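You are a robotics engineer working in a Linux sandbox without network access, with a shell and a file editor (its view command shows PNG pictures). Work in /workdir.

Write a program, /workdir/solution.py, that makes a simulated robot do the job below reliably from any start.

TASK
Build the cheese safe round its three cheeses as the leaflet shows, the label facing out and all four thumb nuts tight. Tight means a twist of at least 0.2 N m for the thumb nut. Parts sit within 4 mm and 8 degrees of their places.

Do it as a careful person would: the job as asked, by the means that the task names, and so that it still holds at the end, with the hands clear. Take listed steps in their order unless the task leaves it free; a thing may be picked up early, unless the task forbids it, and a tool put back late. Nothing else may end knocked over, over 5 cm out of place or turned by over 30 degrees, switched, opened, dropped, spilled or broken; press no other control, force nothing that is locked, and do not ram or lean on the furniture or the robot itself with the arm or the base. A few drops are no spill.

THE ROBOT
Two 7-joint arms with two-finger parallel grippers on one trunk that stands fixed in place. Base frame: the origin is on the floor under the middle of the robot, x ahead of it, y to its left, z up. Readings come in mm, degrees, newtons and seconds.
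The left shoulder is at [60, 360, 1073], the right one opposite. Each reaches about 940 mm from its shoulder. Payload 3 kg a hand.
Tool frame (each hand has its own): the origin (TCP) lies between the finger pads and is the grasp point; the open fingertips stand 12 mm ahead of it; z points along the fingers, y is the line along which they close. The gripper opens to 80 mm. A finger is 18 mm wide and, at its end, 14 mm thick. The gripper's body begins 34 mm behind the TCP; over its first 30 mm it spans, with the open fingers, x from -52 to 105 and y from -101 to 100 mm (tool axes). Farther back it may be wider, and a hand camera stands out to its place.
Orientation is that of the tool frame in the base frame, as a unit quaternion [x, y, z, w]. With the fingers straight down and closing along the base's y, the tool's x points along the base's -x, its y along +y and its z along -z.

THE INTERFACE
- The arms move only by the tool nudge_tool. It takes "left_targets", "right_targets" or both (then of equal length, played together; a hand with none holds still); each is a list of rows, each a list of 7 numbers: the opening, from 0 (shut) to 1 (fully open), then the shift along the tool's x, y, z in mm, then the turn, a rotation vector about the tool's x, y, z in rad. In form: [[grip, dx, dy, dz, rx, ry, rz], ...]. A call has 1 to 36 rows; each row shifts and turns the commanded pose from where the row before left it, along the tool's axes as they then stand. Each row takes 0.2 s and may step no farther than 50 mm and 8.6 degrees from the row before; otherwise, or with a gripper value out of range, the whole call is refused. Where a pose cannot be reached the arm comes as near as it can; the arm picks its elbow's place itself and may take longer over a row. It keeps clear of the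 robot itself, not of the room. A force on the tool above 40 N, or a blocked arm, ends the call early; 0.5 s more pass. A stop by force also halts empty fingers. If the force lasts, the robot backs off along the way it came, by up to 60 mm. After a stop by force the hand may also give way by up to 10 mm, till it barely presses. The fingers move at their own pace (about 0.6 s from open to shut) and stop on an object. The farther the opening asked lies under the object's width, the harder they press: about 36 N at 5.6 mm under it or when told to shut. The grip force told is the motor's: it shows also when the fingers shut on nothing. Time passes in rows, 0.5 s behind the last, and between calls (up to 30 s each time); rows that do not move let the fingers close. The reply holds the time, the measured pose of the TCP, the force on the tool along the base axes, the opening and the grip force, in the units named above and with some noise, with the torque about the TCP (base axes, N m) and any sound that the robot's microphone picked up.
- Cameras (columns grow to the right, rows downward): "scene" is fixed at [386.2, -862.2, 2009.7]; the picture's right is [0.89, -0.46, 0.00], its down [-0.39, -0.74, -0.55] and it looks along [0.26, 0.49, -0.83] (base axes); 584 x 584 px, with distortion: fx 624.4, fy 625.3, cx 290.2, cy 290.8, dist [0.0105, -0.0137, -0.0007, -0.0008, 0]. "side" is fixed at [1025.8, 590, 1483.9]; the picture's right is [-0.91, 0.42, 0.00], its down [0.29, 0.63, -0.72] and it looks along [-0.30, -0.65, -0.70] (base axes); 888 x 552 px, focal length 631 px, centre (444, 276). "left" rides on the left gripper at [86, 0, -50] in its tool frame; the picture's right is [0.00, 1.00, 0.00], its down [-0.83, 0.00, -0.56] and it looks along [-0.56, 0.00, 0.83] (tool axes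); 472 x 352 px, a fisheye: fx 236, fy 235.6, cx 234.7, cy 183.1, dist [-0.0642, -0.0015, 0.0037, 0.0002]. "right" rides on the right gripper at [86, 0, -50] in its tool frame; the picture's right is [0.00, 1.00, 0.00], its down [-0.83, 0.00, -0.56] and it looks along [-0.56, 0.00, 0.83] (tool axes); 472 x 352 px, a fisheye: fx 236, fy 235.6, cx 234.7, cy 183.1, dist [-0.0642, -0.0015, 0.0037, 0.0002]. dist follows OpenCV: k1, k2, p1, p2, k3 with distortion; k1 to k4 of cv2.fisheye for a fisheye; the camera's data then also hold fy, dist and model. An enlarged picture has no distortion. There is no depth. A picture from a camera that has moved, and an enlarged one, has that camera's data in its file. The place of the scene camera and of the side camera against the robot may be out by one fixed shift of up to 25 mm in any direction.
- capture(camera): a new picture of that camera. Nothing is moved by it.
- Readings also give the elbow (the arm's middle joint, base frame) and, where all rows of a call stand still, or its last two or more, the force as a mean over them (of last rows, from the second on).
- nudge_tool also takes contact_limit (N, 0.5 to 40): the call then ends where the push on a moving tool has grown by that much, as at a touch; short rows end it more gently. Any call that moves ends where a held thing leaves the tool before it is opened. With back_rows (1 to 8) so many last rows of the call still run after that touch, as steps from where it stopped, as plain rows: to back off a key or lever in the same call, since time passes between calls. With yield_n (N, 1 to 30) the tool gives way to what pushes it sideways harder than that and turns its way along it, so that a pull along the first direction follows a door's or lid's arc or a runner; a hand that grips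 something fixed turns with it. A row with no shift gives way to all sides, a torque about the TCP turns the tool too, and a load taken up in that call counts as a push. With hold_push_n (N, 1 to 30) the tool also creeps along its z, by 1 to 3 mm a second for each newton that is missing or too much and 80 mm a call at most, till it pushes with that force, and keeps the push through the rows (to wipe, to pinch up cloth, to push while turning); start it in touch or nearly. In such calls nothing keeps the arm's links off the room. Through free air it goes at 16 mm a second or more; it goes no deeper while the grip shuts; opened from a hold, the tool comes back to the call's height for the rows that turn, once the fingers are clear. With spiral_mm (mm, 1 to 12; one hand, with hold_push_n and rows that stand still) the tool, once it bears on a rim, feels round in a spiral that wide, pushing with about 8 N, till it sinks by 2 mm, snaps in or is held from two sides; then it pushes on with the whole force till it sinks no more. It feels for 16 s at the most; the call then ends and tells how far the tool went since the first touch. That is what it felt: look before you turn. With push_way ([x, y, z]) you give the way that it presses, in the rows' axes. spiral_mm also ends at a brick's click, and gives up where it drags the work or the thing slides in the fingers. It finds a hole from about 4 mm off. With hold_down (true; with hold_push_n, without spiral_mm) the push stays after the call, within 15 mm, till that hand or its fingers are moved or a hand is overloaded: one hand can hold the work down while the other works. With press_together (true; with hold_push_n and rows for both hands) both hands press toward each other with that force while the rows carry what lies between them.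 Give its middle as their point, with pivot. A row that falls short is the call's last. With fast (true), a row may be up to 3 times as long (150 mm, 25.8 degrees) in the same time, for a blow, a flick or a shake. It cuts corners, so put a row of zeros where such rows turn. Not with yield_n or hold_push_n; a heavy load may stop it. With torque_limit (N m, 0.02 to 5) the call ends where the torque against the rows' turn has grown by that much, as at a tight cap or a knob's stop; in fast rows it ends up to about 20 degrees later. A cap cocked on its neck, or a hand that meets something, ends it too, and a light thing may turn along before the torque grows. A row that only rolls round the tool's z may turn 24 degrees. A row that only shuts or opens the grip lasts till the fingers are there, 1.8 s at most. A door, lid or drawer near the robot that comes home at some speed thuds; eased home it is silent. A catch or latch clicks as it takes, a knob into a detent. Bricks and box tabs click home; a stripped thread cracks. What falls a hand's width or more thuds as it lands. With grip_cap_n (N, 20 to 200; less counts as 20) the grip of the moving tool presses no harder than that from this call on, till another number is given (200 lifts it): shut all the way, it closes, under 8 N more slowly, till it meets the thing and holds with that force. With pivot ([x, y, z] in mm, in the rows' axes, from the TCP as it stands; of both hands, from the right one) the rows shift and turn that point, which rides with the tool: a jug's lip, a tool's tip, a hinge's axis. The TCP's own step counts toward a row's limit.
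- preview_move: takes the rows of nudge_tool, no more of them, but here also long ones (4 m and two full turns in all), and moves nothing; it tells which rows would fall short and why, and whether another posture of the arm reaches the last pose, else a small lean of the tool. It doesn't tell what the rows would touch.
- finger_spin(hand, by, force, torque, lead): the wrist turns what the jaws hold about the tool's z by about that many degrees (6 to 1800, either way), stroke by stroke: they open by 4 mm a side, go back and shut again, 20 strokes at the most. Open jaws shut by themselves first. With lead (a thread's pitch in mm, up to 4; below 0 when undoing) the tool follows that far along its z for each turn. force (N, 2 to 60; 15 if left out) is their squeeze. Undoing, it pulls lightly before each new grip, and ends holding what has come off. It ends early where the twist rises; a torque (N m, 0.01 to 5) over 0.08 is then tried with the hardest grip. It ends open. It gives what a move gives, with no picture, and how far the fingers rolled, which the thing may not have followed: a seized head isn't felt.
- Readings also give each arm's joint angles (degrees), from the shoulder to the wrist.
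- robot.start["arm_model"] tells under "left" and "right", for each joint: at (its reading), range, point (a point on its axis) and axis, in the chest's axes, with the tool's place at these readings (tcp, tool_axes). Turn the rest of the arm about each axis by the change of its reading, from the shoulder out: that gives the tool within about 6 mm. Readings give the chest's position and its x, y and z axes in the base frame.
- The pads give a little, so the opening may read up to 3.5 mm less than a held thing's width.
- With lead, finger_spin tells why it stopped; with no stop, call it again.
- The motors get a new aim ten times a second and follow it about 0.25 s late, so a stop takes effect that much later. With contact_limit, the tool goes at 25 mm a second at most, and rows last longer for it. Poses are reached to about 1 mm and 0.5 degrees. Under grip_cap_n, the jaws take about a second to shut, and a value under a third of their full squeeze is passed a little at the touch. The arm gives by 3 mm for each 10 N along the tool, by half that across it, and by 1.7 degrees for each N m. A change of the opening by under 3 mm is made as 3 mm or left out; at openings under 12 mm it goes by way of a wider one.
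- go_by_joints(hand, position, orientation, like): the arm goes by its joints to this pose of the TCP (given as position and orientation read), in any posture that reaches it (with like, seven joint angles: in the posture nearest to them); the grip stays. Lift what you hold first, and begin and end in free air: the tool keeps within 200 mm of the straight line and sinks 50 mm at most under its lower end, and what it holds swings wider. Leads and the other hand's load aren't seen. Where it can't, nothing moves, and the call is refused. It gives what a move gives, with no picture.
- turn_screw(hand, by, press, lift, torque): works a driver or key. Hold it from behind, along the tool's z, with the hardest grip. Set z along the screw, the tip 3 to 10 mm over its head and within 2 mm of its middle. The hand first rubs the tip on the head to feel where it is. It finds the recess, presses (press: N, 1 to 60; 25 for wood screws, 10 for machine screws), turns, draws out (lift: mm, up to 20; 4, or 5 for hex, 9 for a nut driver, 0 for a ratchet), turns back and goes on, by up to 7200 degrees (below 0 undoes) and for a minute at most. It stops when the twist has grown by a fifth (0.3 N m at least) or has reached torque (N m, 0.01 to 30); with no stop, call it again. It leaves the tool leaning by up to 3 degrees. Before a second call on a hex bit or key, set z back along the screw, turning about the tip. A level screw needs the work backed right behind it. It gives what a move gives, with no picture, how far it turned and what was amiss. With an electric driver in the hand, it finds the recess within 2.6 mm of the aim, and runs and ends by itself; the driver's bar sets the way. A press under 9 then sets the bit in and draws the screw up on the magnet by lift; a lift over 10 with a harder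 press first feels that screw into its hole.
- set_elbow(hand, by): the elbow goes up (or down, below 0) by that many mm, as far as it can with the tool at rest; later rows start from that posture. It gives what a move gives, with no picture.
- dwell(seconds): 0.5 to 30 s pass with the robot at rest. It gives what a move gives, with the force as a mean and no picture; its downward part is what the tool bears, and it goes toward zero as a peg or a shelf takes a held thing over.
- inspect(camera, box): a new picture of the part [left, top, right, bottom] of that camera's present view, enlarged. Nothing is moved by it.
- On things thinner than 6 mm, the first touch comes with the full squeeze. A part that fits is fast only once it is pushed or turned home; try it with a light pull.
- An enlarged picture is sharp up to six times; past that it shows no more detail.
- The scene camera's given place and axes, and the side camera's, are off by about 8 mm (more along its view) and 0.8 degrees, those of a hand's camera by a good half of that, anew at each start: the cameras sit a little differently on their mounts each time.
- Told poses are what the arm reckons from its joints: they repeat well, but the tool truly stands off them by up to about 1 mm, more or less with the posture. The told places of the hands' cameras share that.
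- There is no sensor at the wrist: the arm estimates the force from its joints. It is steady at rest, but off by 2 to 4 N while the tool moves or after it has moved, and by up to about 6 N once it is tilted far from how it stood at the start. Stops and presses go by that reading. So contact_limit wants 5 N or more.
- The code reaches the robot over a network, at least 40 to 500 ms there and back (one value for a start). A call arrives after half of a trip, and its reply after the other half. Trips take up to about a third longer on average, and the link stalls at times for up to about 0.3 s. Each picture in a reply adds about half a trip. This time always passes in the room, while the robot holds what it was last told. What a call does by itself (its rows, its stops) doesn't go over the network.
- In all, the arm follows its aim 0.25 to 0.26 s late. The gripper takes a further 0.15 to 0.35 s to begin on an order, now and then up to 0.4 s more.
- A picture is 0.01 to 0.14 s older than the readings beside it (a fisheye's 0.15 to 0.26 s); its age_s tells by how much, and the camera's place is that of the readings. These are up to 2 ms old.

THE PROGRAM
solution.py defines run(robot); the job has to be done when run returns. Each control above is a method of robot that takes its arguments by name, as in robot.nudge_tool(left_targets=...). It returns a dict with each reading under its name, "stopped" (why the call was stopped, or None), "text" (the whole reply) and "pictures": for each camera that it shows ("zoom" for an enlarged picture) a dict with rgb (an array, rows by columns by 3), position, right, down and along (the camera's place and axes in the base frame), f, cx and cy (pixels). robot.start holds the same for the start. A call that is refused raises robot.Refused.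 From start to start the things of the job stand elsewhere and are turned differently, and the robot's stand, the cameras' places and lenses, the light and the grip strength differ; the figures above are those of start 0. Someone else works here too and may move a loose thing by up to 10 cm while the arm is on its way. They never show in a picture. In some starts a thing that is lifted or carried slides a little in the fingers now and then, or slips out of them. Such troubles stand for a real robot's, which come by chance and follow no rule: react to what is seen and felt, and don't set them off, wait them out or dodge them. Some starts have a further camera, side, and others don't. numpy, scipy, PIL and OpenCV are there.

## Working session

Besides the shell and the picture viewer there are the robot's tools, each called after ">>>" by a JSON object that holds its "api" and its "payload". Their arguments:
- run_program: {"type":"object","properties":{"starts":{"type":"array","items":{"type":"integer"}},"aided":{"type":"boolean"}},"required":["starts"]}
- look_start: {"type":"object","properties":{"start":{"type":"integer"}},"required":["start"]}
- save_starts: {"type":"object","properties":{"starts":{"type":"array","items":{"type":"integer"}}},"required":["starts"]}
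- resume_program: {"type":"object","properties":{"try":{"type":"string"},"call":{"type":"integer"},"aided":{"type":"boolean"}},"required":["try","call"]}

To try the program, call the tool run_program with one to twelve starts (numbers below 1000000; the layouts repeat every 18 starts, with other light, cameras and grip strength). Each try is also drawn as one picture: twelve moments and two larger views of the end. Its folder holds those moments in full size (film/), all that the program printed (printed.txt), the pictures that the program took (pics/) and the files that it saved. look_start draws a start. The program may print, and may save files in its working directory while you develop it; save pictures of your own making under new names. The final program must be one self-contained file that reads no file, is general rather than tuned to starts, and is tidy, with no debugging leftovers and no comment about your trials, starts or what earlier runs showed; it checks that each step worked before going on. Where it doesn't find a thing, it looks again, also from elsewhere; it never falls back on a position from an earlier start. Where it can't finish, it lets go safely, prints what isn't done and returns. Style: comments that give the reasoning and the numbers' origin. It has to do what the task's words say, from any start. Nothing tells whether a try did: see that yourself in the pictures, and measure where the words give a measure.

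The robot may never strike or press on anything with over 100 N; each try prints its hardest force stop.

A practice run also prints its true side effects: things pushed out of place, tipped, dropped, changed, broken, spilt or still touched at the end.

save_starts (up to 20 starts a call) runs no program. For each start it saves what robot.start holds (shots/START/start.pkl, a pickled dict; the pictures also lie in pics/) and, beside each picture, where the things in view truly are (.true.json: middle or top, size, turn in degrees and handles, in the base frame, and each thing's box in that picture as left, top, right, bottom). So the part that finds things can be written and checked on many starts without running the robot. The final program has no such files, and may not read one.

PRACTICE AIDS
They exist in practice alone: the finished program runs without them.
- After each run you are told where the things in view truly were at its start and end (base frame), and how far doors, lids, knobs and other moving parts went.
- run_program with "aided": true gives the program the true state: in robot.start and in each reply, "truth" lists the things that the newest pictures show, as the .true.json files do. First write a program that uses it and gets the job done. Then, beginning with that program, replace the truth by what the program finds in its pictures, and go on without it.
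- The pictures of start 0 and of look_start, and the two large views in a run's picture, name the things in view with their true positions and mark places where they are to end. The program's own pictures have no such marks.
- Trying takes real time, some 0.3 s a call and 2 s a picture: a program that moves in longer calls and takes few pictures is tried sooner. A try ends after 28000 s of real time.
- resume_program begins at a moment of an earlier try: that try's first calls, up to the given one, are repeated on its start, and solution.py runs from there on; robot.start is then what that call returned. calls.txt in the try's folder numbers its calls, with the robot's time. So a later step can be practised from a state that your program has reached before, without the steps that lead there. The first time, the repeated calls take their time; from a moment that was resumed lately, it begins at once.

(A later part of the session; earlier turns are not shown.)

```bash
cd /workdir/dev; cat bench.py
```

```text
# ----------------------------------------------------------------------------
# The bench: what stands where, and moving among it
# ----------------------------------------------------------------------------

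class Failure(Exception):
    """The job cannot go on."""


def freedom(part):
    if part.hand:
        return SUNK if part.kind == "nut" else GRIPPED_ROUND if part.shape.is_round else GRIPPED
    return STANDING_ROUND if part.shape.is_round and not part.has_fallen else STANDING


# Stances (x, y, z, yaw) of the left and right hand for a look round the table.
# They are high above everything, and far enough apart in yaw to tell a shift
# of the camera on its hand from a shift of what it sees.
LOOK_ROUND = [((590, 250, 1080, 180), (610, -260, 1080, 180)),
              ((660, -20, 1020, 180), (740, -330, 1010, 110)),
              ((720, 90, 1010, 90), (680, -480, 1010, 180)),
              ((720, 330, 1010, 110), (760, -330, 1010, 270))]


class Grip:
    """A way to hold a part: the tool's pose in the part's frame, the part's width there, and how far the
    fingertips go down beside it. The hand looks from `hover` mm back; the open fingers have `margin` to each side."""

    def __init__(self, pose, width, depth, hover=45.0, drawback=0.0, settled=None, shut=0.0, margin=6.5):
        self.pose, self.width, self.depth, self.hover, self.drawback = pose, width, depth, hover, drawback
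        self.opening, self.shut = width + 2 * margin, shut
        self.settled = pose if settled is None else settled     # once the pads have lined the part up


class Bench(Rig):
    def __init__(self, robot):
        super().__init__(robot)
        self.parts = []
        self.lost = []          # those of them that have to be searched for

    def all_of(self, *kinds):
        return [part for part in self.parts if part.kind in kinds]

    @property
    def base(self):
        return self.all_of("base")[0]

    def built(self):
        return [part for part in self.parts if part.seat is not None]

    def pose_of(self, part):
        return getattr(self, part.hand).pose @ part.pose if part.hand else part.pose

    def in_room(self, arm=None):
        """The parts that stand free, and the one that this arm holds."""
        return [part for part in self.parts if part.hand in (None, arm and arm.name)]

    def cloud(self, without=()):
        """Points on all that stands free; the one on the floor is there for an empty table."""
        return np.vstack([np.zeros(3)] + [apply(p.pose, p.shape.skin) for p in self.in_room() if p not in without])

    def follow(self, leader):
        """The base and what is built on it go together: where one of them is tells where all are."""
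        pose = self.base.pose if leader.seat is None else leader.pose @ inverse(leader.seat)
        self.base.pose = placed(*pose[:3, 3], yaw_of(pose))
        for part in self.built():
            part.pose = self.base.pose @ part.seat

    def look(self, arm, part, reach=6.0, sigma=None):
        """Enlarge a part and fit its pose. Returns whether it is there; if not, its pose stays as it was."""
        view, before = self.enlarged(arm, apply(part.pose, part.shape.skin), reach + 4), part.pose
        if tilt_of(before) < 1:
            part.pose = placed(*part.place, yaw_of(before))
        if view and fit([view], {part: freedom(part) if sigma is None else sigma}, self.in_room(arm), reach)[part] > 0.45:
            return True
        part.pose = before
        return False

    # -- moving

    def way(self, arm, goal, cloud):
        """Straight there if that is clear, but a load only for a short way. Else a load
        is kept low, and an empty hand goes up, across and down, no higher than need be."""
        def clear(poses):
            return all(clearance(pose, arm.span, cloud, arm.held) > 12
                       and table_clearance(pose, arm.span, arm.held) > 4 for pose in poses)

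        distance, angle = gap(arm.pose, goal)
        short = not arm.held or np.linalg.norm(goal[:2, 3] - arm.pose[:2, 3]) < 60
        if distance < 15 and angle < 10 or short and clear(arm.route([goal], 12, 8)):
            return [goal]
        if arm.held:
            return [arm.within_reach(pose) for pose in arm.route(carry_route(arm, goal, cloud), 29, 8)[1:-1]] + [goal]
        for height in max(arm.aim[2, 3], goal[2, 3]) + np.arange(0, 330, 15):
            up, down = arm.climb(arm.aim, height), arm.climb(goal, height)[::-1]
            if height > 1130 or clear(arm.route([up[-1], down[0]], 12, 8)[len(arm.route([up[-1]], 12, 8)) - 1:]):
                break
        return up[1:] + down

    def travel(self, arm, goal, opening=None, make_room=True):
        """Go there past whatever stands between, while the other arm gets out of the way."""
        if opening is not None:
            arm.opening = opening
        goals, other = {arm: goal}, self.left if arm is self.right else self.right
        if make_room and not other.held and gap(other.pose, other.rest)[0] > 20:
            goals[other] = other.rest
        cloud = self.cloud()
        self.move({mover: self.way(mover, aim, cloud) for mover, aim in goals.items()}, settle=1)

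    def feel(self, arm, goal, limit=7.0, step=5.0):
        """Go slowly to the goal and stop at a touch. Returns how far before the goal that came, 0 if none did.
        The stop comes 0.25 s late, which adds about 4 N for each mm of a step: short steps where a touch is likely."""
        stopped = self.play({arm: arm.rows([goal], step) + arm.still(1)}, contact_limit=limit)
        if stopped and "as much as was asked" not in stopped:
            raise Mishap(stopped)
        return gap(arm.pose, goal)[0] if stopped else 0.0

    def ease_posture(self, arm):
        """Passing near the upright, the upper arm winds up bit by bit; unwind it before a joint meets its end."""
        if abs(arm.joints[2]) > 45 and not arm.held:
            self.travel(arm, arm.rest)
            goal = arm.within_reach(raised(arm.rest, 40))
            try:
                arm.read(self.robot.go_by_joints(
                    hand=arm.name, position=goal[:3, 3].tolist(), like=[-15, 12, 0, 113, 0, 55, -15],
                    orientation=Rotation.from_matrix(goal[:3, :3]).as_quat().tolist()))
            except self.robot.Refused:
                print(f"The {arm.name} arm keeps its posture.")

    def set_opening(self, arm, opening):
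        arm.opening = opening
        self.play({arm: arm.still(1)})

    # -- taking and leaving

    def best_grip(self, arm, part, grips):
        """The grip with most room for the fingers and least turn of the wrist; None if none will do."""
        cloud, best, least = self.cloud([part]), None, np.inf
        for grip in grips:
            tool = part.pose @ grip.pose
            if grip.drawback < least and arm.reaches(tool) and table_clearance(tool, grip.opening) > 1:
                room = clearance(tool, grip.opening, cloud)
                cost = grip.drawback + 40 / max(room, 0.1) + abs(arm.twist(tool)) / 90
                if room > 1.5 and cost < least:
                    best, least = grip, cost
        return best

    def approach(self, arm, part, grips):
        """Look at the part from just before it, again if it isn't quite where it was; then
        bring the open fingers round it. Returns the grip, or None if this arm has none."""
        for _ in range(5):
            grip, before = self.best_grip(arm, part, grips), part.pose
            if grip is None:
                return None
            self.travel(arm, part.pose @ grip.pose @ shift(z=-grip.hover), grip.opening)
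            # A toppled panel shows only its edge from here; the search has seen it better.
            if not (part.kind in PANELS and part.has_fallen or self.look(arm, part)):
                self.lost.append(part)
                raise Mishap(f"the {part.kind} isn't where it was")
            if gap(before, part.pose)[0] < 8 and self.best_grip(arm, part, [grip]):
                self.reach_round(arm, part, grip)
                return grip
        raise Mishap(f"the {part.kind} can't be made out from close by")

    def reach_round(self, arm, part, grip):
        goal = part.pose @ grip.pose
        self.move({arm: [goal @ shift(z=-grip.depth - 5)]})
        if self.feel(arm, goal) > 2.5:
            self.move({arm: [goal @ shift(z=-grip.hover)]})
            raise Mishap(f"the fingers met something on their way round the {part.kind}")

    def close_on(self, arm, part, grip):
        """Shut the fingers and check by their opening that the part is between them."""
        self.set_opening(arm, grip.shut)
        if not arm.pinches(grip):
            width = arm.width
            self.set_opening(arm, grip.opening)
            self.move({arm: [arm.pose @ shift(z=-grip.hover)]})
            raise Mishap(f"the fingers stopped at {width:.0f} mm, not on the {part.kind}")
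        # The pads line the part up across them; along them it stays where it was.
        off = to_step(inverse(arm.pose) @ part.pose @ grip.pose) * (1, 0, 1, 0, 1, 0)
        part.pose, part.hand = from_step(off) @ inverse(grip.settled), arm.name
        arm.held, arm.grip = part, grip

    def take(self, arm, part, grips):
        """Returns the grip, or None if this arm has none."""
        if part.home is None:
            part.home = part.pose
        try:
            grip = self.approach(arm, part, grips)
            if grip:
                self.close_on(arm, part, grip)
        except Mishap:
            if part.has_fallen:     # it may lie otherwise than it seemed to
                self.lost.append(part)
            raise
        return grip

    def leave(self, arm):
        """From now on the held part counts as standing where it is."""
        part, arm.held = arm.held, None
        part.pose, part.hand = arm.pose @ part.pose, None

    def let_go(self, arm):
        if arm.held:
            self.leave(arm)
        self.set_opening(arm, arm.grip.opening)
        self.move({arm: [arm.within_reach(arm.aim @ shift(z=-arm.grip.hover))]}, settle=1)

    def lift(self, arm, height):
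        self.move({arm: [arm.within_reach(raised(arm.aim, height))]}, step=20)

    def tool_for(self, arm, pose, height=0.0):
        """Where the tool has to be for the held part to be this high over a pose."""
        return raised(pose, height) @ inverse(arm.held.pose)

    def put_down(self, arm, pose):
        """Set the held part down and see where it has come to rest."""
        part = arm.held
        self.travel(arm, self.tool_for(arm, pose, 20))
        with suppress(Mishap):      # if it can't be made out in the fingers, it goes all the way by feel
            self.check_hold(arm)
            self.move({arm: [self.tool_for(arm, pose, 5)]})
        self.feel(arm, self.tool_for(arm, pose, -0.7), step=2.0)
        self.let_go(arm)
        part.pose = part.home = pose
        if tilt_of(pose) > 1 or part.shape is not SHAPES[part.kind] or not self.look(arm, part):
            self.lost.append(part)
            self.find_lost()

    def view_of_held(self, arm):
        return self.enlarged(arm, apply(self.pose_of(arm.held), arm.held.shape.skin), 16)

    def check_hold(self, arm, sigma=None):
        """See how the part sits in the fingers now. Returns by how many degrees it has swung."""
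        part, before = arm.held, arm.held.pose
        if fit_held(self.view_of_held(arm), part, freedom(part) if sigma is None else sigma, self.in_room(arm)) < 0.45:
            part.pose = before
            raise Mishap(f"the {part.kind} doesn't sit in the fingers as it did")
        return gap(before, part.pose)[1]

    def against_table(self, arm, tool):
        """A pose near this one, and on the way to it, with bare table under the held part and behind
        its foot: wood doesn't show against wood. The lines of sight lean by 27 degrees."""
        room, offsets = room_map(self.cloud(), TABLE_AREA), lattice((-200, -200, 0), (260, 400, 0), 20)
        backdrop, places = apply(tool, lattice((-140, -30, 0), (0, 30, 0), 20)), tool[:3, 3] + offsets
        cost = (1.5 * np.linalg.norm(offsets, axis=1) + 0.5 * np.linalg.norm((places - arm.pose[:3, 3])[:, :2], axis=1)
                + 4 * (110 - room(places)).clip(0))
        return next((frame(offset) @ tool for offset in offsets[np.argsort(cost)]
                     if room(backdrop + offset).min() > 18 and arm.is_at_ease(frame(offset) @ tool)), tool)

    def free_spot(self, arm, keep_clear=np.zeros((0, 3))):
        """A pose for the held part, on the table or the slate, that the right arm reaches too and that has
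        most room round it; as upright as the hand can set it down without touching the table itself."""
        part, opening, cloud = arm.held, arm.grip.opening, self.cloud()
        closing = np.r_[0, 0, 0, part.pose[1, :3]]
        for lean in sorted(range(-180, 180, 5), key=abs):
            lie = part.shape.resting(from_step(np.radians(lean) * closing))
            tool = self.tool_for(arm, shift(800, 0, TABLE) @ lie)
            if tool[2, 2] < -0.2 and table_clearance(tool, opening) > 1:
                break
        things, slate = np.vstack([cloud, keep_clear]), self.all_of("slate")[0]
        on_table = lattice((600, -300, TABLE), (800, 100, TABLE), 10)
        on_slate = apply(slate.pose, lattice((-90, 0, SLATE_TOP), (90, 0, SLATE_TOP), 10))
        room = np.r_[room_map(things, ROOM)(on_table).clip(0, 90),
                     room_map(things[things[:, 2] > TABLE + SLATE_TOP + 2], ROOM)(on_slate).clip(0, 75) - 25]
        spots = np.vstack([on_table, on_slate])
        merit = np.minimum(room, spots[:, 0] - 570) - np.linalg.norm(spots - self.pose_of(part)[:3, 3], axis=1) / 30
        for spot in spots[np.argsort(-merit)]:
            if min(each.spare_reach(spot + 15 * UP) for each in (arm, self.right)) > 15:
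                poses = [placed(*spot, yaw) @ lie for yaw in range(0, 360, 30)]
                for pose in sorted(poses, key=lambda pose: abs(arm.twist(self.tool_for(arm, pose)))):
                    tool = self.tool_for(arm, pose, 9)
                    if arm.reaches(tool, 12) and clearance(tool, opening, cloud, part) > 8:
                        return pose
        raise Failure(f"there is no room to put the {part.kind} down")

    # -- things that are not where they were

    def lookout(self, arm, pose):
        """A place to look from, as far over this pose as need be; an empty hand opens wide, so that it hides least."""
        if not arm.held:
            arm.opening = 80.0
        cloud = self.cloud()
        for height in range(60 if arm.held else 0, 300, 20):
            stand = arm.within_reach(raised(pose, height), 20)
            if clearance(stand, arm.span, cloud, arm.held) > 15:
                break
        return stand

    def views_round(self, part, close):
        """Three pictures by the nearer arm: enlarged ones from close by, yet over all loose parts, or wide ones."""
        place = part.middle
        arm = min(self.arms, key=lambda arm: np.linalg.norm(place - arm.shoulder))
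        height, views = max(place[2], TABLE + 25) + 130 if close else 1010, []
        for twist in np.array([100, 0, -100]) * (1 if arm.twist(arm.aim) > 0 else -1):
            self.travel(arm, self.lookout(arm, tool_pose(*place[:2], height, arm.easy_yaw(place) + twist) @ shift(50)))
            views.append(self.enlarged(arm, apply(part.pose, part.shape.skin), 25) if close else self.picture(arm))
        return [view for view in views if view]

    def look_from(self, stances):
        cloud = self.cloud()
        self.move({arm: self.way(arm, self.lookout(arm, tool_pose(*stance)), cloud)
                   for arm, stance in zip(self.arms, stances)}, settle=2)
        return [self.picture(arm) for arm in self.arms]

    def search(self, part):
        """Look round the part's last place, then over the whole table, and check each likely place from close by."""
        gone = [self.base, *self.built()] if part is self.base or part.seat is not None else []
        others = [other for other in self.in_room() if other not in gone + self.lost]
        for attempt in range(4):
            if attempt % 2:
                stances = np.add(LOOK_ROUND, np.array([-4, 20, 0, 10]) * (attempt - 1))
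                views, area = [view for pair in stances for view in self.look_from(pair)], TABLE_AREA
            else:
                views, area = self.views_round(part, close=False), (part.middle[:2] - 170, part.middle[:2] + 170)
            for guess in islice(likely_places(part, views, area, others), 3):
                close = self.views_round(guess, close=True)
                found, support = make_out(guess, close, others)
                if support > 0.5:
                    part.shape, part.pose = found.shape, oriented(found, part.pose, close)
                    return self.follow(part)
        raise Failure(f"the {part.kind} is not to be found")

    def find_lost(self):
        while self.lost:
            self.search(self.lost[0])
            self.lost = [part for part in self.lost if part is not self.lost[0]]

    def withdraw(self, arm):
        """Rise gently until the hand and its load are clear of everything."""
        def room(pose):
            return min(clearance(pose, arm.span, cloud, arm.held), table_clearance(pose, arm.span, arm.held) + 5)

        cloud = self.cloud(self.lost)
        height = next((height for height in range(0, 200, 5) if room(raised(arm.aim, height)) >= 12), 200)
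        for _ in range(3):
            if height >= 3:
                height = self.feel(arm, arm.within_reach(raised(arm.aim, height)), limit=12.0)

    def get_clear(self):
        """After a mishap: open the empty hands, note what has left the fingers, and rise off the work."""
        self.play({arm: arm.still(2) for arm in self.arms})
        for arm in self.arms:
            if arm.held and not arm.pinches(arm.grip):
                self.lost.append(arm.held)
                self.let_go(arm)
            elif not arm.held and arm.squeeze > 2:
                self.let_go(arm)
            self.withdraw(arm)

    def stand_down(self):
        """Put back whatever is still held, by feel, and take the hands away."""
        with suppress(Mishap, self.robot.Refused):
            self.get_clear()
        for arm in self.arms:
            with suppress(Mishap, Failure, self.robot.Refused):
                if arm.held:
                    spot = arm.held.home
                    tool = self.tool_for(arm, spot)
                    if not arm.reaches(tool) or table_clearance(tool, arm.grip.opening) < 1:
                        spot = self.free_spot(arm)
                    self.travel(arm, self.tool_for(arm, spot, 35), make_room=False)
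                    self.feel(arm, self.tool_for(arm, spot, -10), step=2.0)
                    self.let_go(arm)
                self.travel(arm, arm.rest, make_room=False)
```

```bash
cd /workdir/dev; cat routes.py arms.py
```

```text
# ----------------------------------------------------------------------------
# Routes for sliding and for carrying
# ----------------------------------------------------------------------------

ROOM = ((200, -1100), (1300, 900))      # more than the hands can reach


def hand_and_load(opening, held=None):
    return np.vstack([hand_skin(opening)] + ([apply(held.pose, held.shape.skin)] if held else []))


def clearance(tool, opening, cloud, held=None):
    """How near the hand, and what it holds, come to the cloud's points (up to 25 mm)."""
    least = nearest_box(apply(inverse(tool), cloud), hand_boxes(opening), 25.0)
    if held:
        least = nearest_box(apply(inverse(tool @ held.pose), cloud), held.shape.bulk, least)
    return least


def table_clearance(tool, opening, held=None):
    return nearest_box(apply(tool, hand_and_load(opening, held)), TABLE_BLOCK, 25.0)


def room_map(things, area):
    """A function that tells how far points are, seen from above, from the things and from the area's border."""
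    low, high = np.array(area)
    free = np.pad(np.ones((high - low) // 2, np.uint8), 1)

    def cells(points):
        index = ((points[..., :2] - low) / 2 + 1).astype(int).clip(0, np.array(free.shape) - 1)
        return index[..., 0], index[..., 1]

    free[cells(things)] = 0
    distances = 2 * cv2.distanceTransform(free, cv2.DIST_L2, 5)
    return lambda points: distances[cells(points)]


def ticks_through(place, low, high):
    """Lattice lines 10 mm apart, in x and in y, that cover an area and cross at the place; and its index among them."""
    before = np.maximum(np.ceil((place[:2] - low) / 10), 0).astype(int)
    return [np.arange(p - 10 * n, max(p, end) + 10, 10) for p, n, end in zip(place, before, high)], tuple(before)


def cheapest_route(where, toll, first, goal_cost):
    """Search a lattice of three dimensions, in which a step costs its length by `where` times
    the toll. Returns `where` along the way from the node `first` to the best goal, or None."""
    number = np.arange(toll.size).reshape(toll.shape)
    nodes, links = np.argwhere(np.isfinite(toll)), []
    for move in lattice((-1, -1, -1), (1, 1, 1), 1)[:13].astype(int):   # the other 13 are their opposites
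        inner = nodes[((nodes + move >= 0) & (nodes + move < toll.shape)).all(1)]
        a, b = tuple(inner.T), tuple((inner + move).T)
        cost = np.linalg.norm(where[a] - where[b], axis=1) * (toll[a] + toll[b]) / 2
        links.append(np.column_stack([number[a], number[b], cost])[np.isfinite(cost)])
    links = np.vstack(links)
    graph = coo_matrix((links[:, 2], links[:, :2].T.astype(int)), shape=(toll.size,) * 2)
    cost, before = dijkstra(graph, directed=False, indices=number[first], return_predecessors=True)
    cost += goal_cost.ravel()
    route = [cost.argmin()]
    while before[route[-1]] >= 0:
        route.append(before[route[-1]])
    return where.reshape(toll.size, -1)[route[::-1]] if np.isfinite(cost.min()) else None


def slide_route(arm, part, grip, cloud, overhang, turns, goal_cost):
    """Slide a flat part with the hand at this grip. Returns its moves, each counted from where it is now, on the
    cheapest way to a good goal; or None. goal_cost takes a function that carries a point of the part to all poses
    of the lattice, and their yaws. It may jut out over the table's front edge. A degree of turn counts as 2 mm."""
    start, tool = placed(*part.middle[:2], TABLE, yaw_of(part.pose)), part.pose @ grip.pose
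    (xs, ys), first = ticks_through(part.middle, np.add(TABLE_AREA[0], 40), TABLE_AREA[1])
    x, y, yaws = np.meshgrid(xs, ys, yaw_of(start) + turns, indexing="ij")
    cos, sin = np.cos(np.radians(yaws)), np.sin(np.radians(yaws))

    def carried(point):
        u, v, w = apply(inverse(start) @ part.pose, point)
        return np.stack([x + cos * u - sin * v, y + sin * u + cos * v, np.full(x.shape, TABLE + w)], -1)

    def room_for(points, pose, above, area):
        room = room_map(cloud[cloud[:, 2] > above], area)
        return np.min([room(carried(point)) for point in apply(pose, points)], 0)

    half, span = np.abs(apply(inverse(start) @ part.pose, part.shape.hull)).max(0)[:2], grip.opening / 2 + 14
    outline = np.vstack([along_edges(rectangle(*half, 0), 12)[0], lattice((*-half, 0), (*half, 0), 300)])
    fingers = lattice((-9, -span, 0), (9, span, 0), 200)
    body = np.vstack([lattice((-35, -104, 0), (35, 104, 0), 35), lattice((70, 0, 0), (110, 0, 0), 20)])
    area = np.subtract(TABLE_AREA, [(overhang, 0), (0, 0)])
    room = np.min([room_for(outline, inverse(part.pose) @ start, 0, area),
                   room_for(fingers, grip.pose, tool[2, 3] - 15, TABLE_AREA),
                   room_for(body, grip.pose, tool[2, 3] + 28, ROOM) - 14], 0)
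    places = carried(grip.pose[:3, 3])
    twist = arm.easy_yaw(tool[:3, 3]) + arm.twist(tool) + turns - arm.easy_yaw(places)
    possible = (room > 3) & (arm.spare_reach(places) > 6) & (np.abs(twist) < 145)
    toll = np.where(possible, 1 + 150 / room.clip(3) ** 2, np.inf)
    first += (np.abs(turns).argmin(),)
    toll[first] = 1
    route = cheapest_route(np.stack([x, y, 2 * yaws], -1), toll, first,
                           np.where(room > 8, goal_cost(carried, yaws), np.inf))
    return None if route is None else [placed(*node[:2], TABLE, node[2] / 2) @ inverse(start) for node in route]


def least_heights(body, xs, ys, stages, cloud):
    """How high the TCP has to be at each place and in each stage of its turn for the body's
    points to pass 4 mm over the table, and 8 mm over or 15 mm beside all that stands on it."""
    low = np.array([xs[0], ys[0]]) - 350
    grid = np.stack(np.meshgrid(np.arange(low[0], xs[-1] + 350, 5), np.arange(low[1], ys[-1] + 350, 5),
                                indexing="ij"), -1)
    skyline = (TABLE + 4) * ((grid > TABLE_BLOCK[0, 0, :2]) & (grid < TABLE_BLOCK[0, 1, :2])).all(-1)
    cells = np.rint((cloud[:, :2] - low) / 5).astype(int).clip(0, np.array(skyline.shape) - 1)
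    np.maximum.at(skyline, tuple(cells.T), cloud[:, 2] + 8)
    skyline = cv2.dilate(skyline, cv2.getStructuringElement(cv2.MORPH_ELLIPSE, (7, 7)))
    width = skyline.shape[1]
    nodes = (70 + 2 * np.arange(len(xs)))[:, None, None] * width + (70 + 2 * np.arange(len(ys)))[:, None]
    heights = []
    for angles in stages:
        points = apply(tool_pose(0, 0, 0, *angles), body)
        points = points[np.argsort(points[:, 2])]
        offsets, lowest = np.unique(np.rint(points[:, :2] / 5).astype(int) @ (width, 1), return_index=True)
        heights.append((skyline.ravel()[nodes + offsets] - points[lowest, 2]).max(-1))
    return np.stack(heights, -1)


def carry_route(arm, goal, cloud):
    """Poses that keep the load low, over bare table and away from its edge, so that a slip does least harm."""
    part, start, end = arm.held, arm.stance(arm.aim), arm.stance(goal)
    stages = np.linspace(start[3:], end[3:], int(np.linalg.norm(end[3:] - start[3:]) / 7.9) + 2)
    (xs, ys), first = ticks_through(start, np.minimum(start, end)[:2] - 120, np.maximum(start, end)[:2] + 120)
    floor = min(start[2], end[2])
    x, y, stage = np.meshgrid(xs, ys, np.arange(len(stages)), indexing="ij")
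    z = np.maximum(least_heights(hand_and_load(arm.span, part), xs, ys, stages, cloud), floor)
    places, tools = np.stack([x, y, z], -1), [tool_pose(0, 0, 0, *angles) for angles in stages]
    load = places + [apply(tool @ part.pose, part.shape.middle) for tool in tools]
    spare = np.stack([arm.spare_reach(places[:, :, i], tool[:3, 2]) for i, tool in enumerate(tools)], -1)
    # A falling part can hit what is within its own size; from 110 mm inside the edge it rarely leaves the table.
    size = np.linalg.norm(part.shape.high)
    toll = (1 + (z - floor) / 20 + 3 * (1 - room_map(cloud, ROOM)(load) / size).clip(0)
            + (TABLE_AREA[0][0] + 110 - load[..., 0]).clip(0) / 20
            + 30 * ((spare < 8) | (np.abs(stages[:, 0] - arm.easy_yaw(places)) > 150)))
    goal_cost = np.full(toll.shape, np.inf)
    goal_cost[np.abs(xs - end[0]).argmin(), np.abs(ys - end[1]).argmin(), -1] = 0
    route = cheapest_route(np.concatenate([places, 8.0 * stage[..., None]], -1), toll, (*first, 0), goal_cost)
    route[-1, :2] = end[:2]
    # It rises early: dropped right beside an obstacle, a tall part would topple onto it.
    way = np.r_[0, np.linalg.norm(np.diff(route[:, :2], axis=0), axis=1).cumsum()]
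    ahead = way - way[:, None]
    route[:, 2] = np.where((ahead > -21) & (ahead < 21 + 0.6 * part.shape.high[2]), route[:, 2], 0).max(1)
    route[[0, -1], 2] = np.maximum(route[[0, -1], 2], (start[2], end[2]))
    return [tool_pose(*node[:3], *stages[round(node[3] / 8)]) for node in [*route[:-1:2], route[-1]]] + [goal]


# ----------------------------------------------------------------------------
# The arms
# ----------------------------------------------------------------------------

class Mishap(Exception):
    """Something did not go as planned; the step looks again and starts over."""


def tool_pose(x, y, z, yaw, tilt=0.0, lean=0.0):
    """Fingers down with the camera's side heading to `yaw`, then tilted about
    the tool's y and leaned about its x. These six numbers are a 'stance'."""
    return placed(x, y, z, yaw) @ turn("x", 180) @ turn("y", tilt) @ turn("x", lean)


class Arm:
    def __init__(self, name, start):
        self.name, self.side = name, 1 if name == "left" else -1
        self.shoulder = np.array([60.0, 360.0 * self.side, 1073.0])
        # Out of the other arm's way, and 600 mm from the shoulder: at about 520 the upper arm stands upright,
        # where the first and third joints lose their hold on each other.
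        self.rest = tool_pose(640, 470, 1020, 180) if name == "left" else tool_pose(630, -540, 1020, 180)
        self.held = self.grip = None
        self.opening = 80.0         # as asked; `width` is as measured
        self.read(start)
        self.camera = Camera(name, start["pictures"][name], self.pose)

    def read(self, reply, rows=None):
        """`aim` is the commanded pose, from which the next rows count. The tool sticks and slips
        about it by 0.4 mm at random, so after rows that ran through, a reading corrects it only in part."""
        axes = Rotation.from_quat(reply[self.name + "_orientation"]).as_matrix()
        self.pose = frame(reply[self.name + "_position"], axes)
        self.width = reply[self.name + "_gripper_width"]
        self.squeeze = reply[self.name + "_grip_force"]
        self.force = np.array(reply[self.name + "_contact_force"])
        self.moment = np.array(reply[self.name + "_moment"])
        self.joints = reply[self.name + "_joint angles"]
        if rows is None:
            self.aim = self.pose
        else:
            for row in rows:
                self.aim = self.aim @ from_step(np.array(row[1:]))
            self.aim = between(self.aim, self.pose, 0.6 if np.abs(self.force).max() < 4 else 0.0)

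    @property
    def span(self):
        """How far apart the fingers are, or are about to be."""
        return self.grip.width if self.held else self.opening

    def pinches(self, grip):
        """Is something of the grip's width between the fingers? The pads give by up to 3.5 mm."""
        return grip.width - 4.5 < self.width < grip.width + 2.5 and self.squeeze > 2

    def easy_yaw(self, place):
        """The middle of the 310 degrees that the wrist can turn through there."""
        x, y = np.moveaxis(np.asarray(place)[..., :2] - self.shoulder[:2], -1, 0)
        return 180 + np.degrees(np.arctan2(y, x)) - 45 * self.side

    def twist(self, pose):
        return wrap(yaw_of(pose) - self.easy_yaw(pose[:3, 3]))

    def stance(self, pose):
        _, pitch, roll = Rotation.from_matrix(pose[:3, :3]).as_euler("ZYX", degrees=True)
        return np.r_[pose[:3, 3], self.easy_yaw(pose[:3, 3]) + self.twist(pose), -pitch, wrap(roll - 180)]

    def spare_reach(self, places, fingers=-UP):
        """From the arm model: the wrist's middle lies 207 mm behind the TCP and
        88 mm aside, and stays within 719 mm of the shoulder."""
        wrist = places - 207 * fingers - self.shoulder
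        return 719 - np.hypot(wrist @ fingers, np.linalg.norm(np.cross(wrist, fingers), axis=-1) - 88)

    def reaches(self, pose, spare=8.0):
        return self.spare_reach(pose[:3, 3], pose[:3, 2]) >= spare and abs(self.twist(pose)) < 145

    def is_at_ease(self, pose):
        """Neither nearly stretched nor near the upright."""
        return self.reaches(pose, 15) and np.linalg.norm((pose[:3, 3] - self.shoulder)[:2]) > 575

    def within_reach(self, pose, spare=4.0):
        """The pose, drawn level towards the shoulder as far as need be."""
        inward = (self.shoulder - pose[:3, 3]) * (1, 1, 0)
        poses = (frame(share * inward) @ pose for share in np.arange(0, 0.6, 0.004))
        return next((p for p in poses if self.spare_reach(p[:3, 3], p[:3, 2]) >= spare), pose)

    def climb(self, pose, height):
        """Poses from this one up to a height, straight up as far as the arm is long enough."""
        rise = max(height - pose[2, 3], 0)
        return [pose] + [self.within_reach(shift(z=z) @ pose) for z in np.linspace(0, rise, int(rise / 44 + 1.99))[1:]]

    def route(self, poses, step, degrees):
        """Poses from here through the given ones, no more than a step apart."""
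        route, stance = [self.aim], self.stance(self.aim)
        for pose in poses:
            way = self.stance(pose) - stance
            count = int(np.ceil(max(np.linalg.norm(way[:3]) / step, np.linalg.norm(way[3:]) / degrees, 1e-6)))
            route += [tool_pose(*(stance + way * (i + 1) / count)) for i in range(count)]
            stance = stance + way
        return route

    def rows(self, poses, step, degrees=8.0):
        route = self.route(poses, step, degrees)
        return [[self.opening / 80, *map(float, to_step(inverse(a) @ b))] for a, b in zip(route, route[1:])]

    def still(self, count):
        return [[self.opening / 80] + [0.0] * 6] * count

    def roll(self, degrees, step=23.9):
        """Rows that only roll about the fingers, clockwise from above; they may be 24 degrees long."""
        count = max(1, int(np.ceil(abs(degrees) / step)))
        return [[self.opening / 80] + [0.0] * 5 + [float(np.radians(degrees / count))]] * count


class Rig:
    """Moves and pictures; keeps the arms' readings up to date."""

    def __init__(self, robot):
        self.robot = robot
        self.left, self.right = self.arms = Arm("left", robot.start), Arm("right", robot.start)

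    def play(self, rows, **options):
        """Play {arm: rows} together. Returns why they were stopped, if they were."""
        count = max(map(len, rows.values()))
        for first in range(0, count, 36):
            now = {arm: (own + arm.still(count - len(own)))[first:first + 36] for arm, own in rows.items()}
            reply = self.robot.nudge_tool(**{arm.name + "_targets": own for arm, own in now.items()}, **options)
            stopped = reply["stopped"] or next((key for key in reply if "out of reach" in key), None)
            for arm, own in now.items():
                arm.read(reply, None if stopped else own)
            if stopped:
                return stopped
        return None

    def move(self, routes, step=45.0, settle=0):
        """Move {arm: poses} through free air, a load at 150 mm/s at most; `settle` still rows let the arms come to rest."""
        stopped = self.play({arm: arm.rows(poses, min(step, 30) if arm.held else step) + arm.still(settle)
                             for arm, poses in routes.items()})
        if stopped:
            raise Mishap(stopped)
        for arm, poses in routes.items():
            if arm.held and not arm.pinches(arm.grip):
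                raise Mishap(f"the {arm.held.kind} has left the fingers")
            distance, angle = gap(arm.pose, poses[-1])
            if distance > 6 or angle > 3:
                raise Mishap(f"the {arm.name} arm ended {distance:.0f} mm and {angle:.0f} degrees off its aim")

    def picture(self, arm):
        picture = self.robot.capture(camera=arm.name)["pictures"][arm.name]
        return View(picture, arm.camera, arm.width)

    def enlarged(self, arm, points, margin=6.0):
        """An enlarged picture round these points and `margin` mm more, or None if they are out of view."""
        lens = arm.camera.lens
        seen = apply(inverse(arm.pose @ arm.camera.mount), points)
        seen = seen[seen[:, 2] > np.cos(np.radians(52)) * np.linalg.norm(seen, axis=1)]
        if not len(seen):
            return None
        pixels = to_pixels(lens, seen)
        border = margin * lens["f"] / np.linalg.norm(seen, axis=1)[:, None]
        low, high = (pixels - border).min(0), (pixels + border).max(0)
        # Six times is the most that shows more detail: a box of 472 / 6 pixels.
        half = np.maximum((high - low) / 2, 39)
        size = np.array([472, 352])
        box = np.r_[np.maximum((low + high) / 2 - half, 0), np.minimum((low + high) / 2 + half, size)]
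        if (box[2:] - box[:2]).min() < 20:
            return None
        picture = self.robot.inspect(camera=arm.name, box=[int(b) for b in box])["pictures"]["zoom"]
        return View(picture, arm.camera, arm.width)
```

```bash
cd /workdir/dev; cat vision.py
```

```text
# ----------------------------------------------------------------------------
# Pictures, and fitting the parts' edges to them
# ----------------------------------------------------------------------------

def nominal_mount():
    """The hand camera's frame (right, down, along) in the tool frame."""
    c, s = np.cos(np.radians(34.2)), np.sin(np.radians(34.2))
    return frame((86, 0, -50), np.array([[0, 1, 0], [-c, 0, -s], [-s, 0, c]]).T)


def spread(x, y, z, rx, ry, rz):
    """Standard deviations of a step, given in mm and degrees."""
    return np.r_[x, y, z, np.radians([rx, ry, rz])]


# How far a pose may be from the guess. A standing thing is free in its plane;
# a held one can sink and swing between the pads (tool axes).
STANDING = spread(10, 10, 0.3, 0.1, 0.1, 10)
STANDING_ROUND = spread(10, 10, 0.3, 0.1, 0.1, 0.01)
PROPPED = spread(10, 10, 6, 6, 6, 10)
GRIPPED = spread(0.4, 0.5, 4, 0.4, 5, 0.4)
SWUNG = spread(0.1, 0.5, 0.1, 0.4, 5, 0.4)
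SEATED = spread(3, 3, 3, 1, 1, 3)
GRIPPED_ROUND = spread(2, 0.7, 3, 0.5, 3, 0.01)
SUNK = spread(0.01, 0.7, 3, 0.01, 0.01, 0.01)   # of a nut the fingers leave too little in view to tell more
ACROSS_PADS = spread(0.01, 0.7, 0.01, 0.8, 0.01, 0.5)
IN_SOCKET = spread(3, 3, 0.5, 0.1, 0.1, 2)
HELD_OUT = spread(10, 1.5, 6, 0.7, 5, 0.7)      # a panel in the other hand, in its own axes
UNBOUND = spread(20, 20, 10, 2, 2, 10)
MOUNT_ERROR = spread(5, 5, 5, 0.6, 0.6, 0.6)        # as the robot's description gives it
ARM_ERROR = spread(0.3, 0.3, 0.3, 0.06, 0.06, 0.06)  # told against true pose, view by view


def told_pose(picture):
    return frame(picture["position"], np.column_stack([picture["right"], picture["down"], picture["along"]]))


class Camera:
    def __init__(self, hand, picture, tool):
        self.hand = hand
        self.lens = {key: value for key, value in picture.items() if key != "rgb"}
        self.told_mount = inverse(tool) @ told_pose(picture)
        self.mount = nominal_mount()    # the true one, once calibrated
        self.table_tone = None      # the table's colour in it, as a white balance


def to_pixels(lens, points):
    """Project points that are given in the camera's frame."""
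    x, y, z = points.T
    if lens.get("model") == "fisheye":
        radius = np.maximum(np.hypot(x, y), 1e-9)
        angle = np.minimum(np.arctan2(radius, z), 1.6)
        scale = angle * np.polyval(np.r_[np.array(lens["dist"])[::-1], 1.0], angle ** 2) / radius
    else:
        scale = 1 / np.maximum(z, 1e-3)
    return np.column_stack([lens["cx"] + lens["f"] * scale * x,
                            lens["cy"] + lens.get("fy", lens["f"]) * scale * y])


def blocked(eye, points, boxes):
    """Which lines of sight from the eye to the points pass through one of the boxes?"""
    if not len(boxes) or not len(points):
        return np.zeros(len(points), bool)
    rays = points - eye
    rays = np.where(np.abs(rays) < 1e-9, 1e-9, rays)[:, None]
    a, b = (boxes[:, 0] - eye) / rays, (boxes[:, 1] - eye) / rays
    enter, leave = np.minimum(a, b).max(2), np.maximum(a, b).min(2)
    return ((enter < leave) & (enter < 1) & (leave > 0)).any(1)


def grown(boxes, by):
    return boxes + np.array([[-by], [by]])


class View:
    """One picture of a hand camera. The arm creeps by half a millimetre after
    a move, so the tool's pose is taken from the picture's own data."""

    def __init__(self, picture, camera, opening):
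        self.lens = {key: value for key, value in picture.items() if key != "rgb"}
        self.rgb = cv2.GaussianBlur(picture["rgb"].astype(np.float32), (0, 0), 0.7)
        self.camera, self.tool = camera, told_pose(picture) @ inverse(camera.told_mount)
        self.error = np.eye(4)      # how far the tool truly stood off its told pose
        boxes = hand_boxes(opening)
        self.fingers = grown(np.r_[boxes[:1], boxes[6:]], 1.0)

    def eye(self):
        return self.tool @ self.error @ self.camera.mount

    def seen_pose(self, part):
        """The part's pose in the camera's frame."""
        if part.hand == self.camera.hand:
            return inverse(self.camera.mount) @ part.pose
        return inverse(self.eye()) @ part.pose

    def shows(self, points):
        """Which points (camera frame) lie in the picture and clear of the hand?"""
        pixels = to_pixels(self.lens, points)
        height, width = self.rgb.shape[:2]
        good = (points[:, 2] > 5) & (pixels > 3).all(1) & (pixels < (width - 4, height - 4)).all(1)
        # The lens gives a round picture, 60 degrees to each side.
        good &= points[:, 2] > np.cos(np.radians(57)) * np.linalg.norm(points, axis=1)
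        mount = self.camera.mount
        good[good] = ~blocked(mount[:3, 3], apply(mount, points[good]), self.fingers)
        return good

    def usable(self, pixels):
        """Which pixels show the room rather than the hand or the lens's black corners?"""
        mask = np.zeros(self.rgb.shape[:2], np.uint8)
        mask[3:-3, 3:-3] = 1
        if self.lens.get("model") == "fisheye":
            rows, columns = np.indices(mask.shape)
            mask &= np.hypot(columns - self.lens["cx"], rows - self.lens["cy"]) < 0.93 * self.lens["f"]
        for low, high in self.fingers:
            seen = apply(inverse(self.camera.mount), lattice(low, high, 12))
            outline = to_pixels(self.lens, seen[seen[:, 2] > 8]).astype(np.int32)
            cv2.fillConvexPoly(mask, cv2.convexHull(outline), 0)
        pixels = pixels.astype(np.float32)
        return cv2.remap(mask, pixels[..., 0], pixels[..., 1], cv2.INTER_NEAREST)

    def colours(self, pixels):
        pixels = np.asarray(pixels, np.float32)
        return cv2.remap(self.rgb, pixels[..., 0], pixels[..., 1], cv2.INTER_LINEAR,
                         borderMode=cv2.BORDER_REPLICATE)


def step_jacobian(points, gradients):
    """How gradient . point changes with a small step of the points' frame."""
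    return np.hstack([gradients, np.cross(points, gradients)])


class Trace:
    """The edge points of one part that one view can show, and how strong an
    edge the picture has at each distance across them."""

    def __init__(self, view, part, others, reach):
        self.view, self.part = view, part
        pose = view.seen_pose(part)
        eye = inverse(pose)[:3, 3]
        points, directions = part.shape.seen_from(eye)
        keep = view.shows(apply(pose, points))
        keep[keep] = ~blocked(eye, points[keep], grown(part.shape.boxes, -0.35))
        for other in others:
            if other is not part and keep.any():
                into = inverse(view.seen_pose(other))
                keep[keep] = ~blocked(into[:3, 3], apply(into @ pose, points[keep]), other.shape.bulk)
        rays = points - eye
        keep &= np.linalg.norm(np.cross(rays, directions), axis=1) > 0.2 * np.linalg.norm(rays, axis=1)
        self.points, directions = points[keep], directions[keep]
        self.count = len(self.points)
        if not self.count:
            return
        seen = apply(pose, self.points)
        self.pixels = to_pixels(view.lens, seen)
        tangents = to_pixels(view.lens, apply(pose, self.points + 0.1 * directions)) - self.pixels
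        tangents /= np.linalg.norm(tangents, axis=1)[:, None]
        self.normals = tangents[:, ::-1] * (1, -1)
        self.scale = view.lens["f"] / np.linalg.norm(seen, axis=1)      # pixels per mm
        width = int(min(reach * np.median(self.scale), 90)) + 3
        self.pitch = 0.5 if width < 25 else 1.0
        offsets = np.arange(-width, width + 0.1, self.pitch)
        across = self.pixels[:, None] + offsets[None, :, None] * self.normals[:, None]
        profile = sum(view.colours(across + k * tangents[:, None]) for k in (-1.5, 0, 1.5)) / 3
        # Contrast per pixel against the brightness there, so that shade and exposure don't count.
        change = np.linalg.norm(profile[:, 2:] - profile[:, :-2], axis=2) / (2 * self.pitch)
        self.strength = change / (np.linalg.norm(profile[:, 1:-1], axis=2) + 30)
        self.offsets = offsets[1:-1]

    def pick_edges(self, reach):
        """Take the likeliest edge within about `reach` mm of each point."""
        s, rows = self.strength, np.arange(self.count)
        peak = np.zeros_like(s)
        peak[:, 1:-1] = (s[:, 1:-1] >= s[:, 2:]) & (s[:, 1:-1] > s[:, :-2])
        self.window = np.maximum(reach * self.scale, 1.5)
        nearness = np.exp(-(self.offsets / self.window[:, None]) ** 2)
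        best = np.argmax(peak * np.sqrt(s) * nearness, 1).clip(1, s.shape[1] - 2)
        before, at, after = s[rows, best - 1], s[rows, best], s[rows, best + 1]
        offset = self.offsets[best] + 0.5 * self.pitch * (before - after) / np.minimum(before - 2 * at + after, -1e-9)
        self.weight = peak[rows, best] * np.clip((at - 0.008) / 0.03, 0, 1)
        self.found = self.pixels + offset.clip(-99, 99)[:, None] * self.normals

    def linearise(self):
        """Misfit in pixels, and its change with steps of the part, the mount and the tool."""
        view, part = self.view, self.part
        pose = view.seen_pose(part)
        seen = apply(pose, self.points)
        pixels = to_pixels(view.lens, seen)
        gradients = np.column_stack([((to_pixels(view.lens, seen + 0.01 * axis) - pixels) * self.normals).sum(1)
                                     for axis in np.eye(3)]) / 0.01
        mount = view.camera.mount
        in_tool = step_jacobian(apply(mount, seen), gradients @ mount[:3, :3].T)
        if part.hand == view.camera.hand:
            by_part, by_tool = in_tool, 0 * in_tool
        else:
            into = inverse(step_axes(part, part.pose)) @ part.pose @ inverse(pose)
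            by_part, by_tool = step_jacobian(apply(into, seen), gradients @ into[:3, :3].T), -in_tool
        misfit = ((pixels - self.found) * self.normals).sum(1)
        return misfit, by_part, -step_jacobian(seen, gradients), by_tool


def step_axes(part, pose):
    """Steps of a held part are taken in the tool's axes, those of others in level axes that turn with them."""
    return np.eye(4) if part.hand else placed(*apply(pose, part.shape.middle)[:2], pose[2, 3], yaw_of(pose))


def stepped(part, pose, step):
    axes = step_axes(part, pose)
    return axes @ from_step(step) @ inverse(axes) @ pose


def solve(traces, priors, calibrate=False):
    """Robust least squares over the parts' poses, each view's arm error and,
    on request, the cameras' mounts. priors: {part: (guess, spread)}."""
    views = list(dict.fromkeys(t.view for t in traces))
    cameras = list(dict.fromkeys(v.camera for v in views)) if calibrate else []
    from_several_places = any(gap(view.tool, views[0].tool)[0] > 3 for view in views)
    unknowns = list(priors) + (views if from_several_places else []) + cameras
    slot = {u: slice(6 * i, 6 * i + 6) for i, u in enumerate(unknowns)}
    for _ in range(4):
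        normal, right = np.zeros((6 * len(unknowns),) * 2), np.zeros(6 * len(unknowns))
        for unknown, s in slot.items():
            if unknown in priors:
                guess, sigma = priors[unknown]
                axes = step_axes(unknown, guess)
                off = inverse(axes) @ unknown.pose @ inverse(guess) @ axes
            elif unknown in views:
                off, sigma = unknown.error, ARM_ERROR
            else:
                off, sigma = inverse(nominal_mount()) @ unknown.mount, MOUNT_ERROR
            normal[s, s] += np.diag(sigma ** -2)
            right[s] -= to_step(off) / sigma ** 2
        for trace in traces:
            misfit, *jacobians = trace.linearise()
            # Neighbouring points share their errors, so each counts as rather uncertain.
            noise = np.hypot(0.5, 0.4 * trace.scale)
            weight = trace.weight / (noise ** 2 * (1 + (2.5 * misfit / trace.window) ** 2) ** 2)
            blocks = [(slot[u], j) for u, j in zip((trace.part, trace.view.camera, trace.view), jacobians) if u in slot]
            for s, j in blocks:
                right[s] -= j.T @ (weight * misfit)
                for t, k in blocks:
                    normal[s, t] += j.T @ (weight[:, None] * k)
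        step = np.linalg.solve(normal, right)
        for unknown, s in slot.items():
            if unknown in priors:
                unknown.pose = stepped(unknown, unknown.pose, step[s])
            elif unknown in views:
                unknown.error = unknown.error @ from_step(step[s])
            else:
                unknown.mount = unknown.mount @ from_step(step[s])


def traces_of(views, parts, others, reach):
    traces = [Trace(view, part, others, 2 * reach) for view in views for part in parts]
    traces = [t for t in traces if t.count >= 8]
    for trace in traces:
        trace.pick_edges(reach)
    return traces


def snap(part, views, others, sigma, reach):
    """Try a grid of steps in the part's three freest directions and take the
    one that lays most of its edges on edges of the pictures."""
    traces = traces_of(views, [part], others, reach)
    if not traces:
        return
    by_part = [t.linearise()[1] for t in traces]
    motion = np.sqrt(np.mean(np.vstack([j / t.scale[:, None] for j, t in zip(by_part, traces)]) ** 2, 0))
    free = np.argsort(-motion * sigma)[:3]
    limit = np.minimum(0.7 * reach / np.maximum(motion[free], 1e-9), 2.5 * sigma[free])
    counts = np.clip(np.ceil(9 * limit * motion[free] / (0.7 * reach)), 0, 9).astype(int)
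    grid = np.stack(np.meshgrid(*[np.linspace(-m, m, 2 * n + 1) for m, n in zip(limit, counts)]), -1).reshape(-1, 3)
    score, total = np.zeros(len(grid)), 0
    for trace, jacobian in zip(traces, by_part):
        some = slice(None, None, 1 + trace.count // 250)
        blur = max(1, int(0.1 * reach * np.median(trace.scale) / trace.pitch))
        strength = trace.strength[some] / (trace.strength[some] + 0.04)
        strength = cv2.blur(cv2.dilate(strength, np.ones((1, 2 * (blur // 2) + 1))), (2 * blur + 1, 1))
        index = (grid @ jacobian[some][:, free].T - trace.offsets[0]) / trace.pitch
        index = np.rint(index).astype(int).clip(0, strength.shape[1] - 1)
        score += strength[np.arange(len(strength)), index].sum(1)
        total += len(strength)
    step = np.zeros(6)
    step[free] = grid[np.argmax(score / total - 0.01 * ((grid / limit) ** 2).sum(1))]
    part.pose = stepped(part, part.pose, step)


def support(traces, part):
    """The share of the part's visible edge points that lie on an edge of the pictures."""
    hits = [t.weight * (np.abs(t.linearise()[0]) < np.maximum(0.5 * t.scale, 0.7)) for t in traces if t.part is part]
    return float(np.mean(np.concatenate(hits))) if hits else 0.0


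FROM_AFAR = (3, 2, 1.2, 0.8, 0.6)   # mm within which edges are taken, round by round, after a rough guess


def fit(views, freedoms, others=(), reach=6.0, widths=(1.5, 0.8, 0.6)):
    """Fit parts ({part: spread}) that lie within `reach` mm of their poses. Returns each part's support."""
    others = list(dict.fromkeys([*others, *freedoms]))
    priors = {part: (part.pose, sigma) for part, sigma in freedoms.items()}
    for part, sigma in freedoms.items():
        for width in (reach, reach / 3):
            if width >= 2:
                snap(part, views, others, sigma, width)
    for width in widths:
        traces = traces_of(views, freedoms, others, width)
        solve(traces, priors)
    return {part: support(traces, part) for part in freedoms}


def fit_held(view, part, sigma, others):
    """Fit a part in the fingers. It may have sunk and swung since the last look, so several
    guesses are tried; the one that it hasn't moved wins a close call. Returns the support."""
    last, best, most = part.pose, part.pose, 0.0
    for swing in (0, -2, 2, -4, 4, -6, 6, -9, 9) if sigma[4] > 0.01 else (0,):
        for sink in np.arange(0, 15, 3.5) if sigma[2] > 1 else (0,):
            part.pose = shift(z=sink) @ turn("y", swing) @ last
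            found = fit([view], {part: sigma}, others, reach=0, widths=(2.5, 1.2, 0.6))[part]
            if found > most + 0.02:
                best, most = part.pose, found
        if most > 0.93:
            break
    part.pose = best
    return most


class EndFace:
    """A panel held by its top rail shows the camera little but one end face, as a narrow
    strip. Edge fitting can't tell there how it has sunk or swung. The shades along
    the strip's middle can: they give the angles of its foot, the rail's joint and its top."""

    PITCH = 0.05
    ANGLES = np.arange(3.0, 58.0, PITCH)    # from the tool's z, towards the fingers

    def __init__(self, view, panel):
        self.eye, self.pose = view.camera.mount[:3, 3], panel.pose
        self.end = panel.shape.high[0] * np.sign(panel.pose[0, 0])
        eye, angles = apply(inverse(panel.pose), self.eye), np.radians(self.ANGLES)
        rays = np.column_stack([-np.sin(angles), 0 * angles, np.cos(angles)]) @ panel.pose[:3, :3]
        to_end = (self.end - eye[0]) / rays[:, 0]
        lengths = np.maximum(np.where(to_end > 0, to_end, np.inf).clip(0, 190), (PANEL_HEIGHT - eye[2]) / rays[:, 2])
        middle = (eye + rays * lengths[:, None]) * (1, 0, 1)
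        pixels = np.array([to_pixels(view.lens, apply(view.seen_pose(panel), middle + (0, y, 0)))
                           for y in np.linspace(-1.2, 1.2, 9)])
        self.shade = np.log(view.colours(pixels).mean(0) + 15)
        self.slope = gaussian_filter1d(self.shade, 3, axis=0, order=1) / self.PITCH

    def angle(self, pose, height):
        x, _, z = apply(pose, (self.end, 0, height)) - self.eye
        return np.degrees(np.arctan2(-x, z))

    def foot(self):
        """Walk down the plain stile to the first change of shade by 15 % that lasts
        for 0.8 degrees. The lower rail's joint, just before it, is half as wide."""
        start = np.searchsorted(self.ANGLES, self.angle(self.pose, 0) + 11)
        for i in range(start, 20, -1):
            plain = np.median(self.shade[i + 6:i + 50], axis=0)
            if np.linalg.norm(self.shade[i - 16:i] - plain, axis=1).min() > 0.15:
                near = slice(i - 6, i + 8)
                return self.ANGLES[near][np.linalg.norm(self.slope[near], axis=1).argmax()]
        return None

    def measured_pose(self):
        """For each sink the foot's angle gives the swing; the right sink lays the top and the joint on lines."""
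        foot = self.foot()
        if foot is None:
            return None
        lines = gaussian_filter1d(np.linalg.norm(self.slope, axis=1), 4)
        best, most = None, 0.0
        for sink in np.arange(-6, 16, 0.1):
            swings = np.array([-15, -5, 0, 5, 15])
            feet = [self.angle(shift(z=sink) @ turn("y", swing) @ self.pose, 0) for swing in swings]
            pose = shift(z=sink) @ turn("y", np.interp(-foot, -np.array(feet), swings)) @ self.pose
            score = np.sqrt(np.interp([self.angle(pose, PANEL_HEIGHT), self.angle(pose, RAIL)], self.ANGLES, lines)).sum()
            if score > most:
                best, most = pose, score
        return best

    def moved_since(self, earlier):
        """By how many degrees the top and the joint have moved in the picture; the foot may be hidden."""
        low, high = np.searchsorted(self.ANGLES, [self.angle(self.pose, RAIL) - 1.5, self.angle(self.pose, PANEL_HEIGHT) + 1.5])
        shifts = np.arange(-60, 61)
        return self.PITCH * abs(shifts[np.argmax([(earlier.slope[low:high] * np.roll(self.slope, n, 0)[low:high]).sum() for n in shifts])])


def shows_label(view, panel):
    """The label, 60 mm long, is white on the blue top rail. So on its
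    face the rail's middle is at least half as red again as its ends."""
    pose = view.seen_pose(panel)
    side = np.sign(inverse(pose)[1, 3])
    middle, ends = (view.colours(to_pixels(view.lens, apply(pose, points))[None])[0, :, 0].mean()
                    for xs in (range(-24, 25, 3), (-46, -42, -38, 38, 42, 46))
                    for points in [[(x, 3 * side, RAIL + z) for x in xs for z in (4, 7, 10)]])
    return middle > 1.5 * ends


def label_side(view, panel):
    """The sign of y on the panel's labelled face."""
    return np.sign(inverse(view.seen_pose(panel))[1, 3]) * (1 if shows_label(view, panel) else -1)
```

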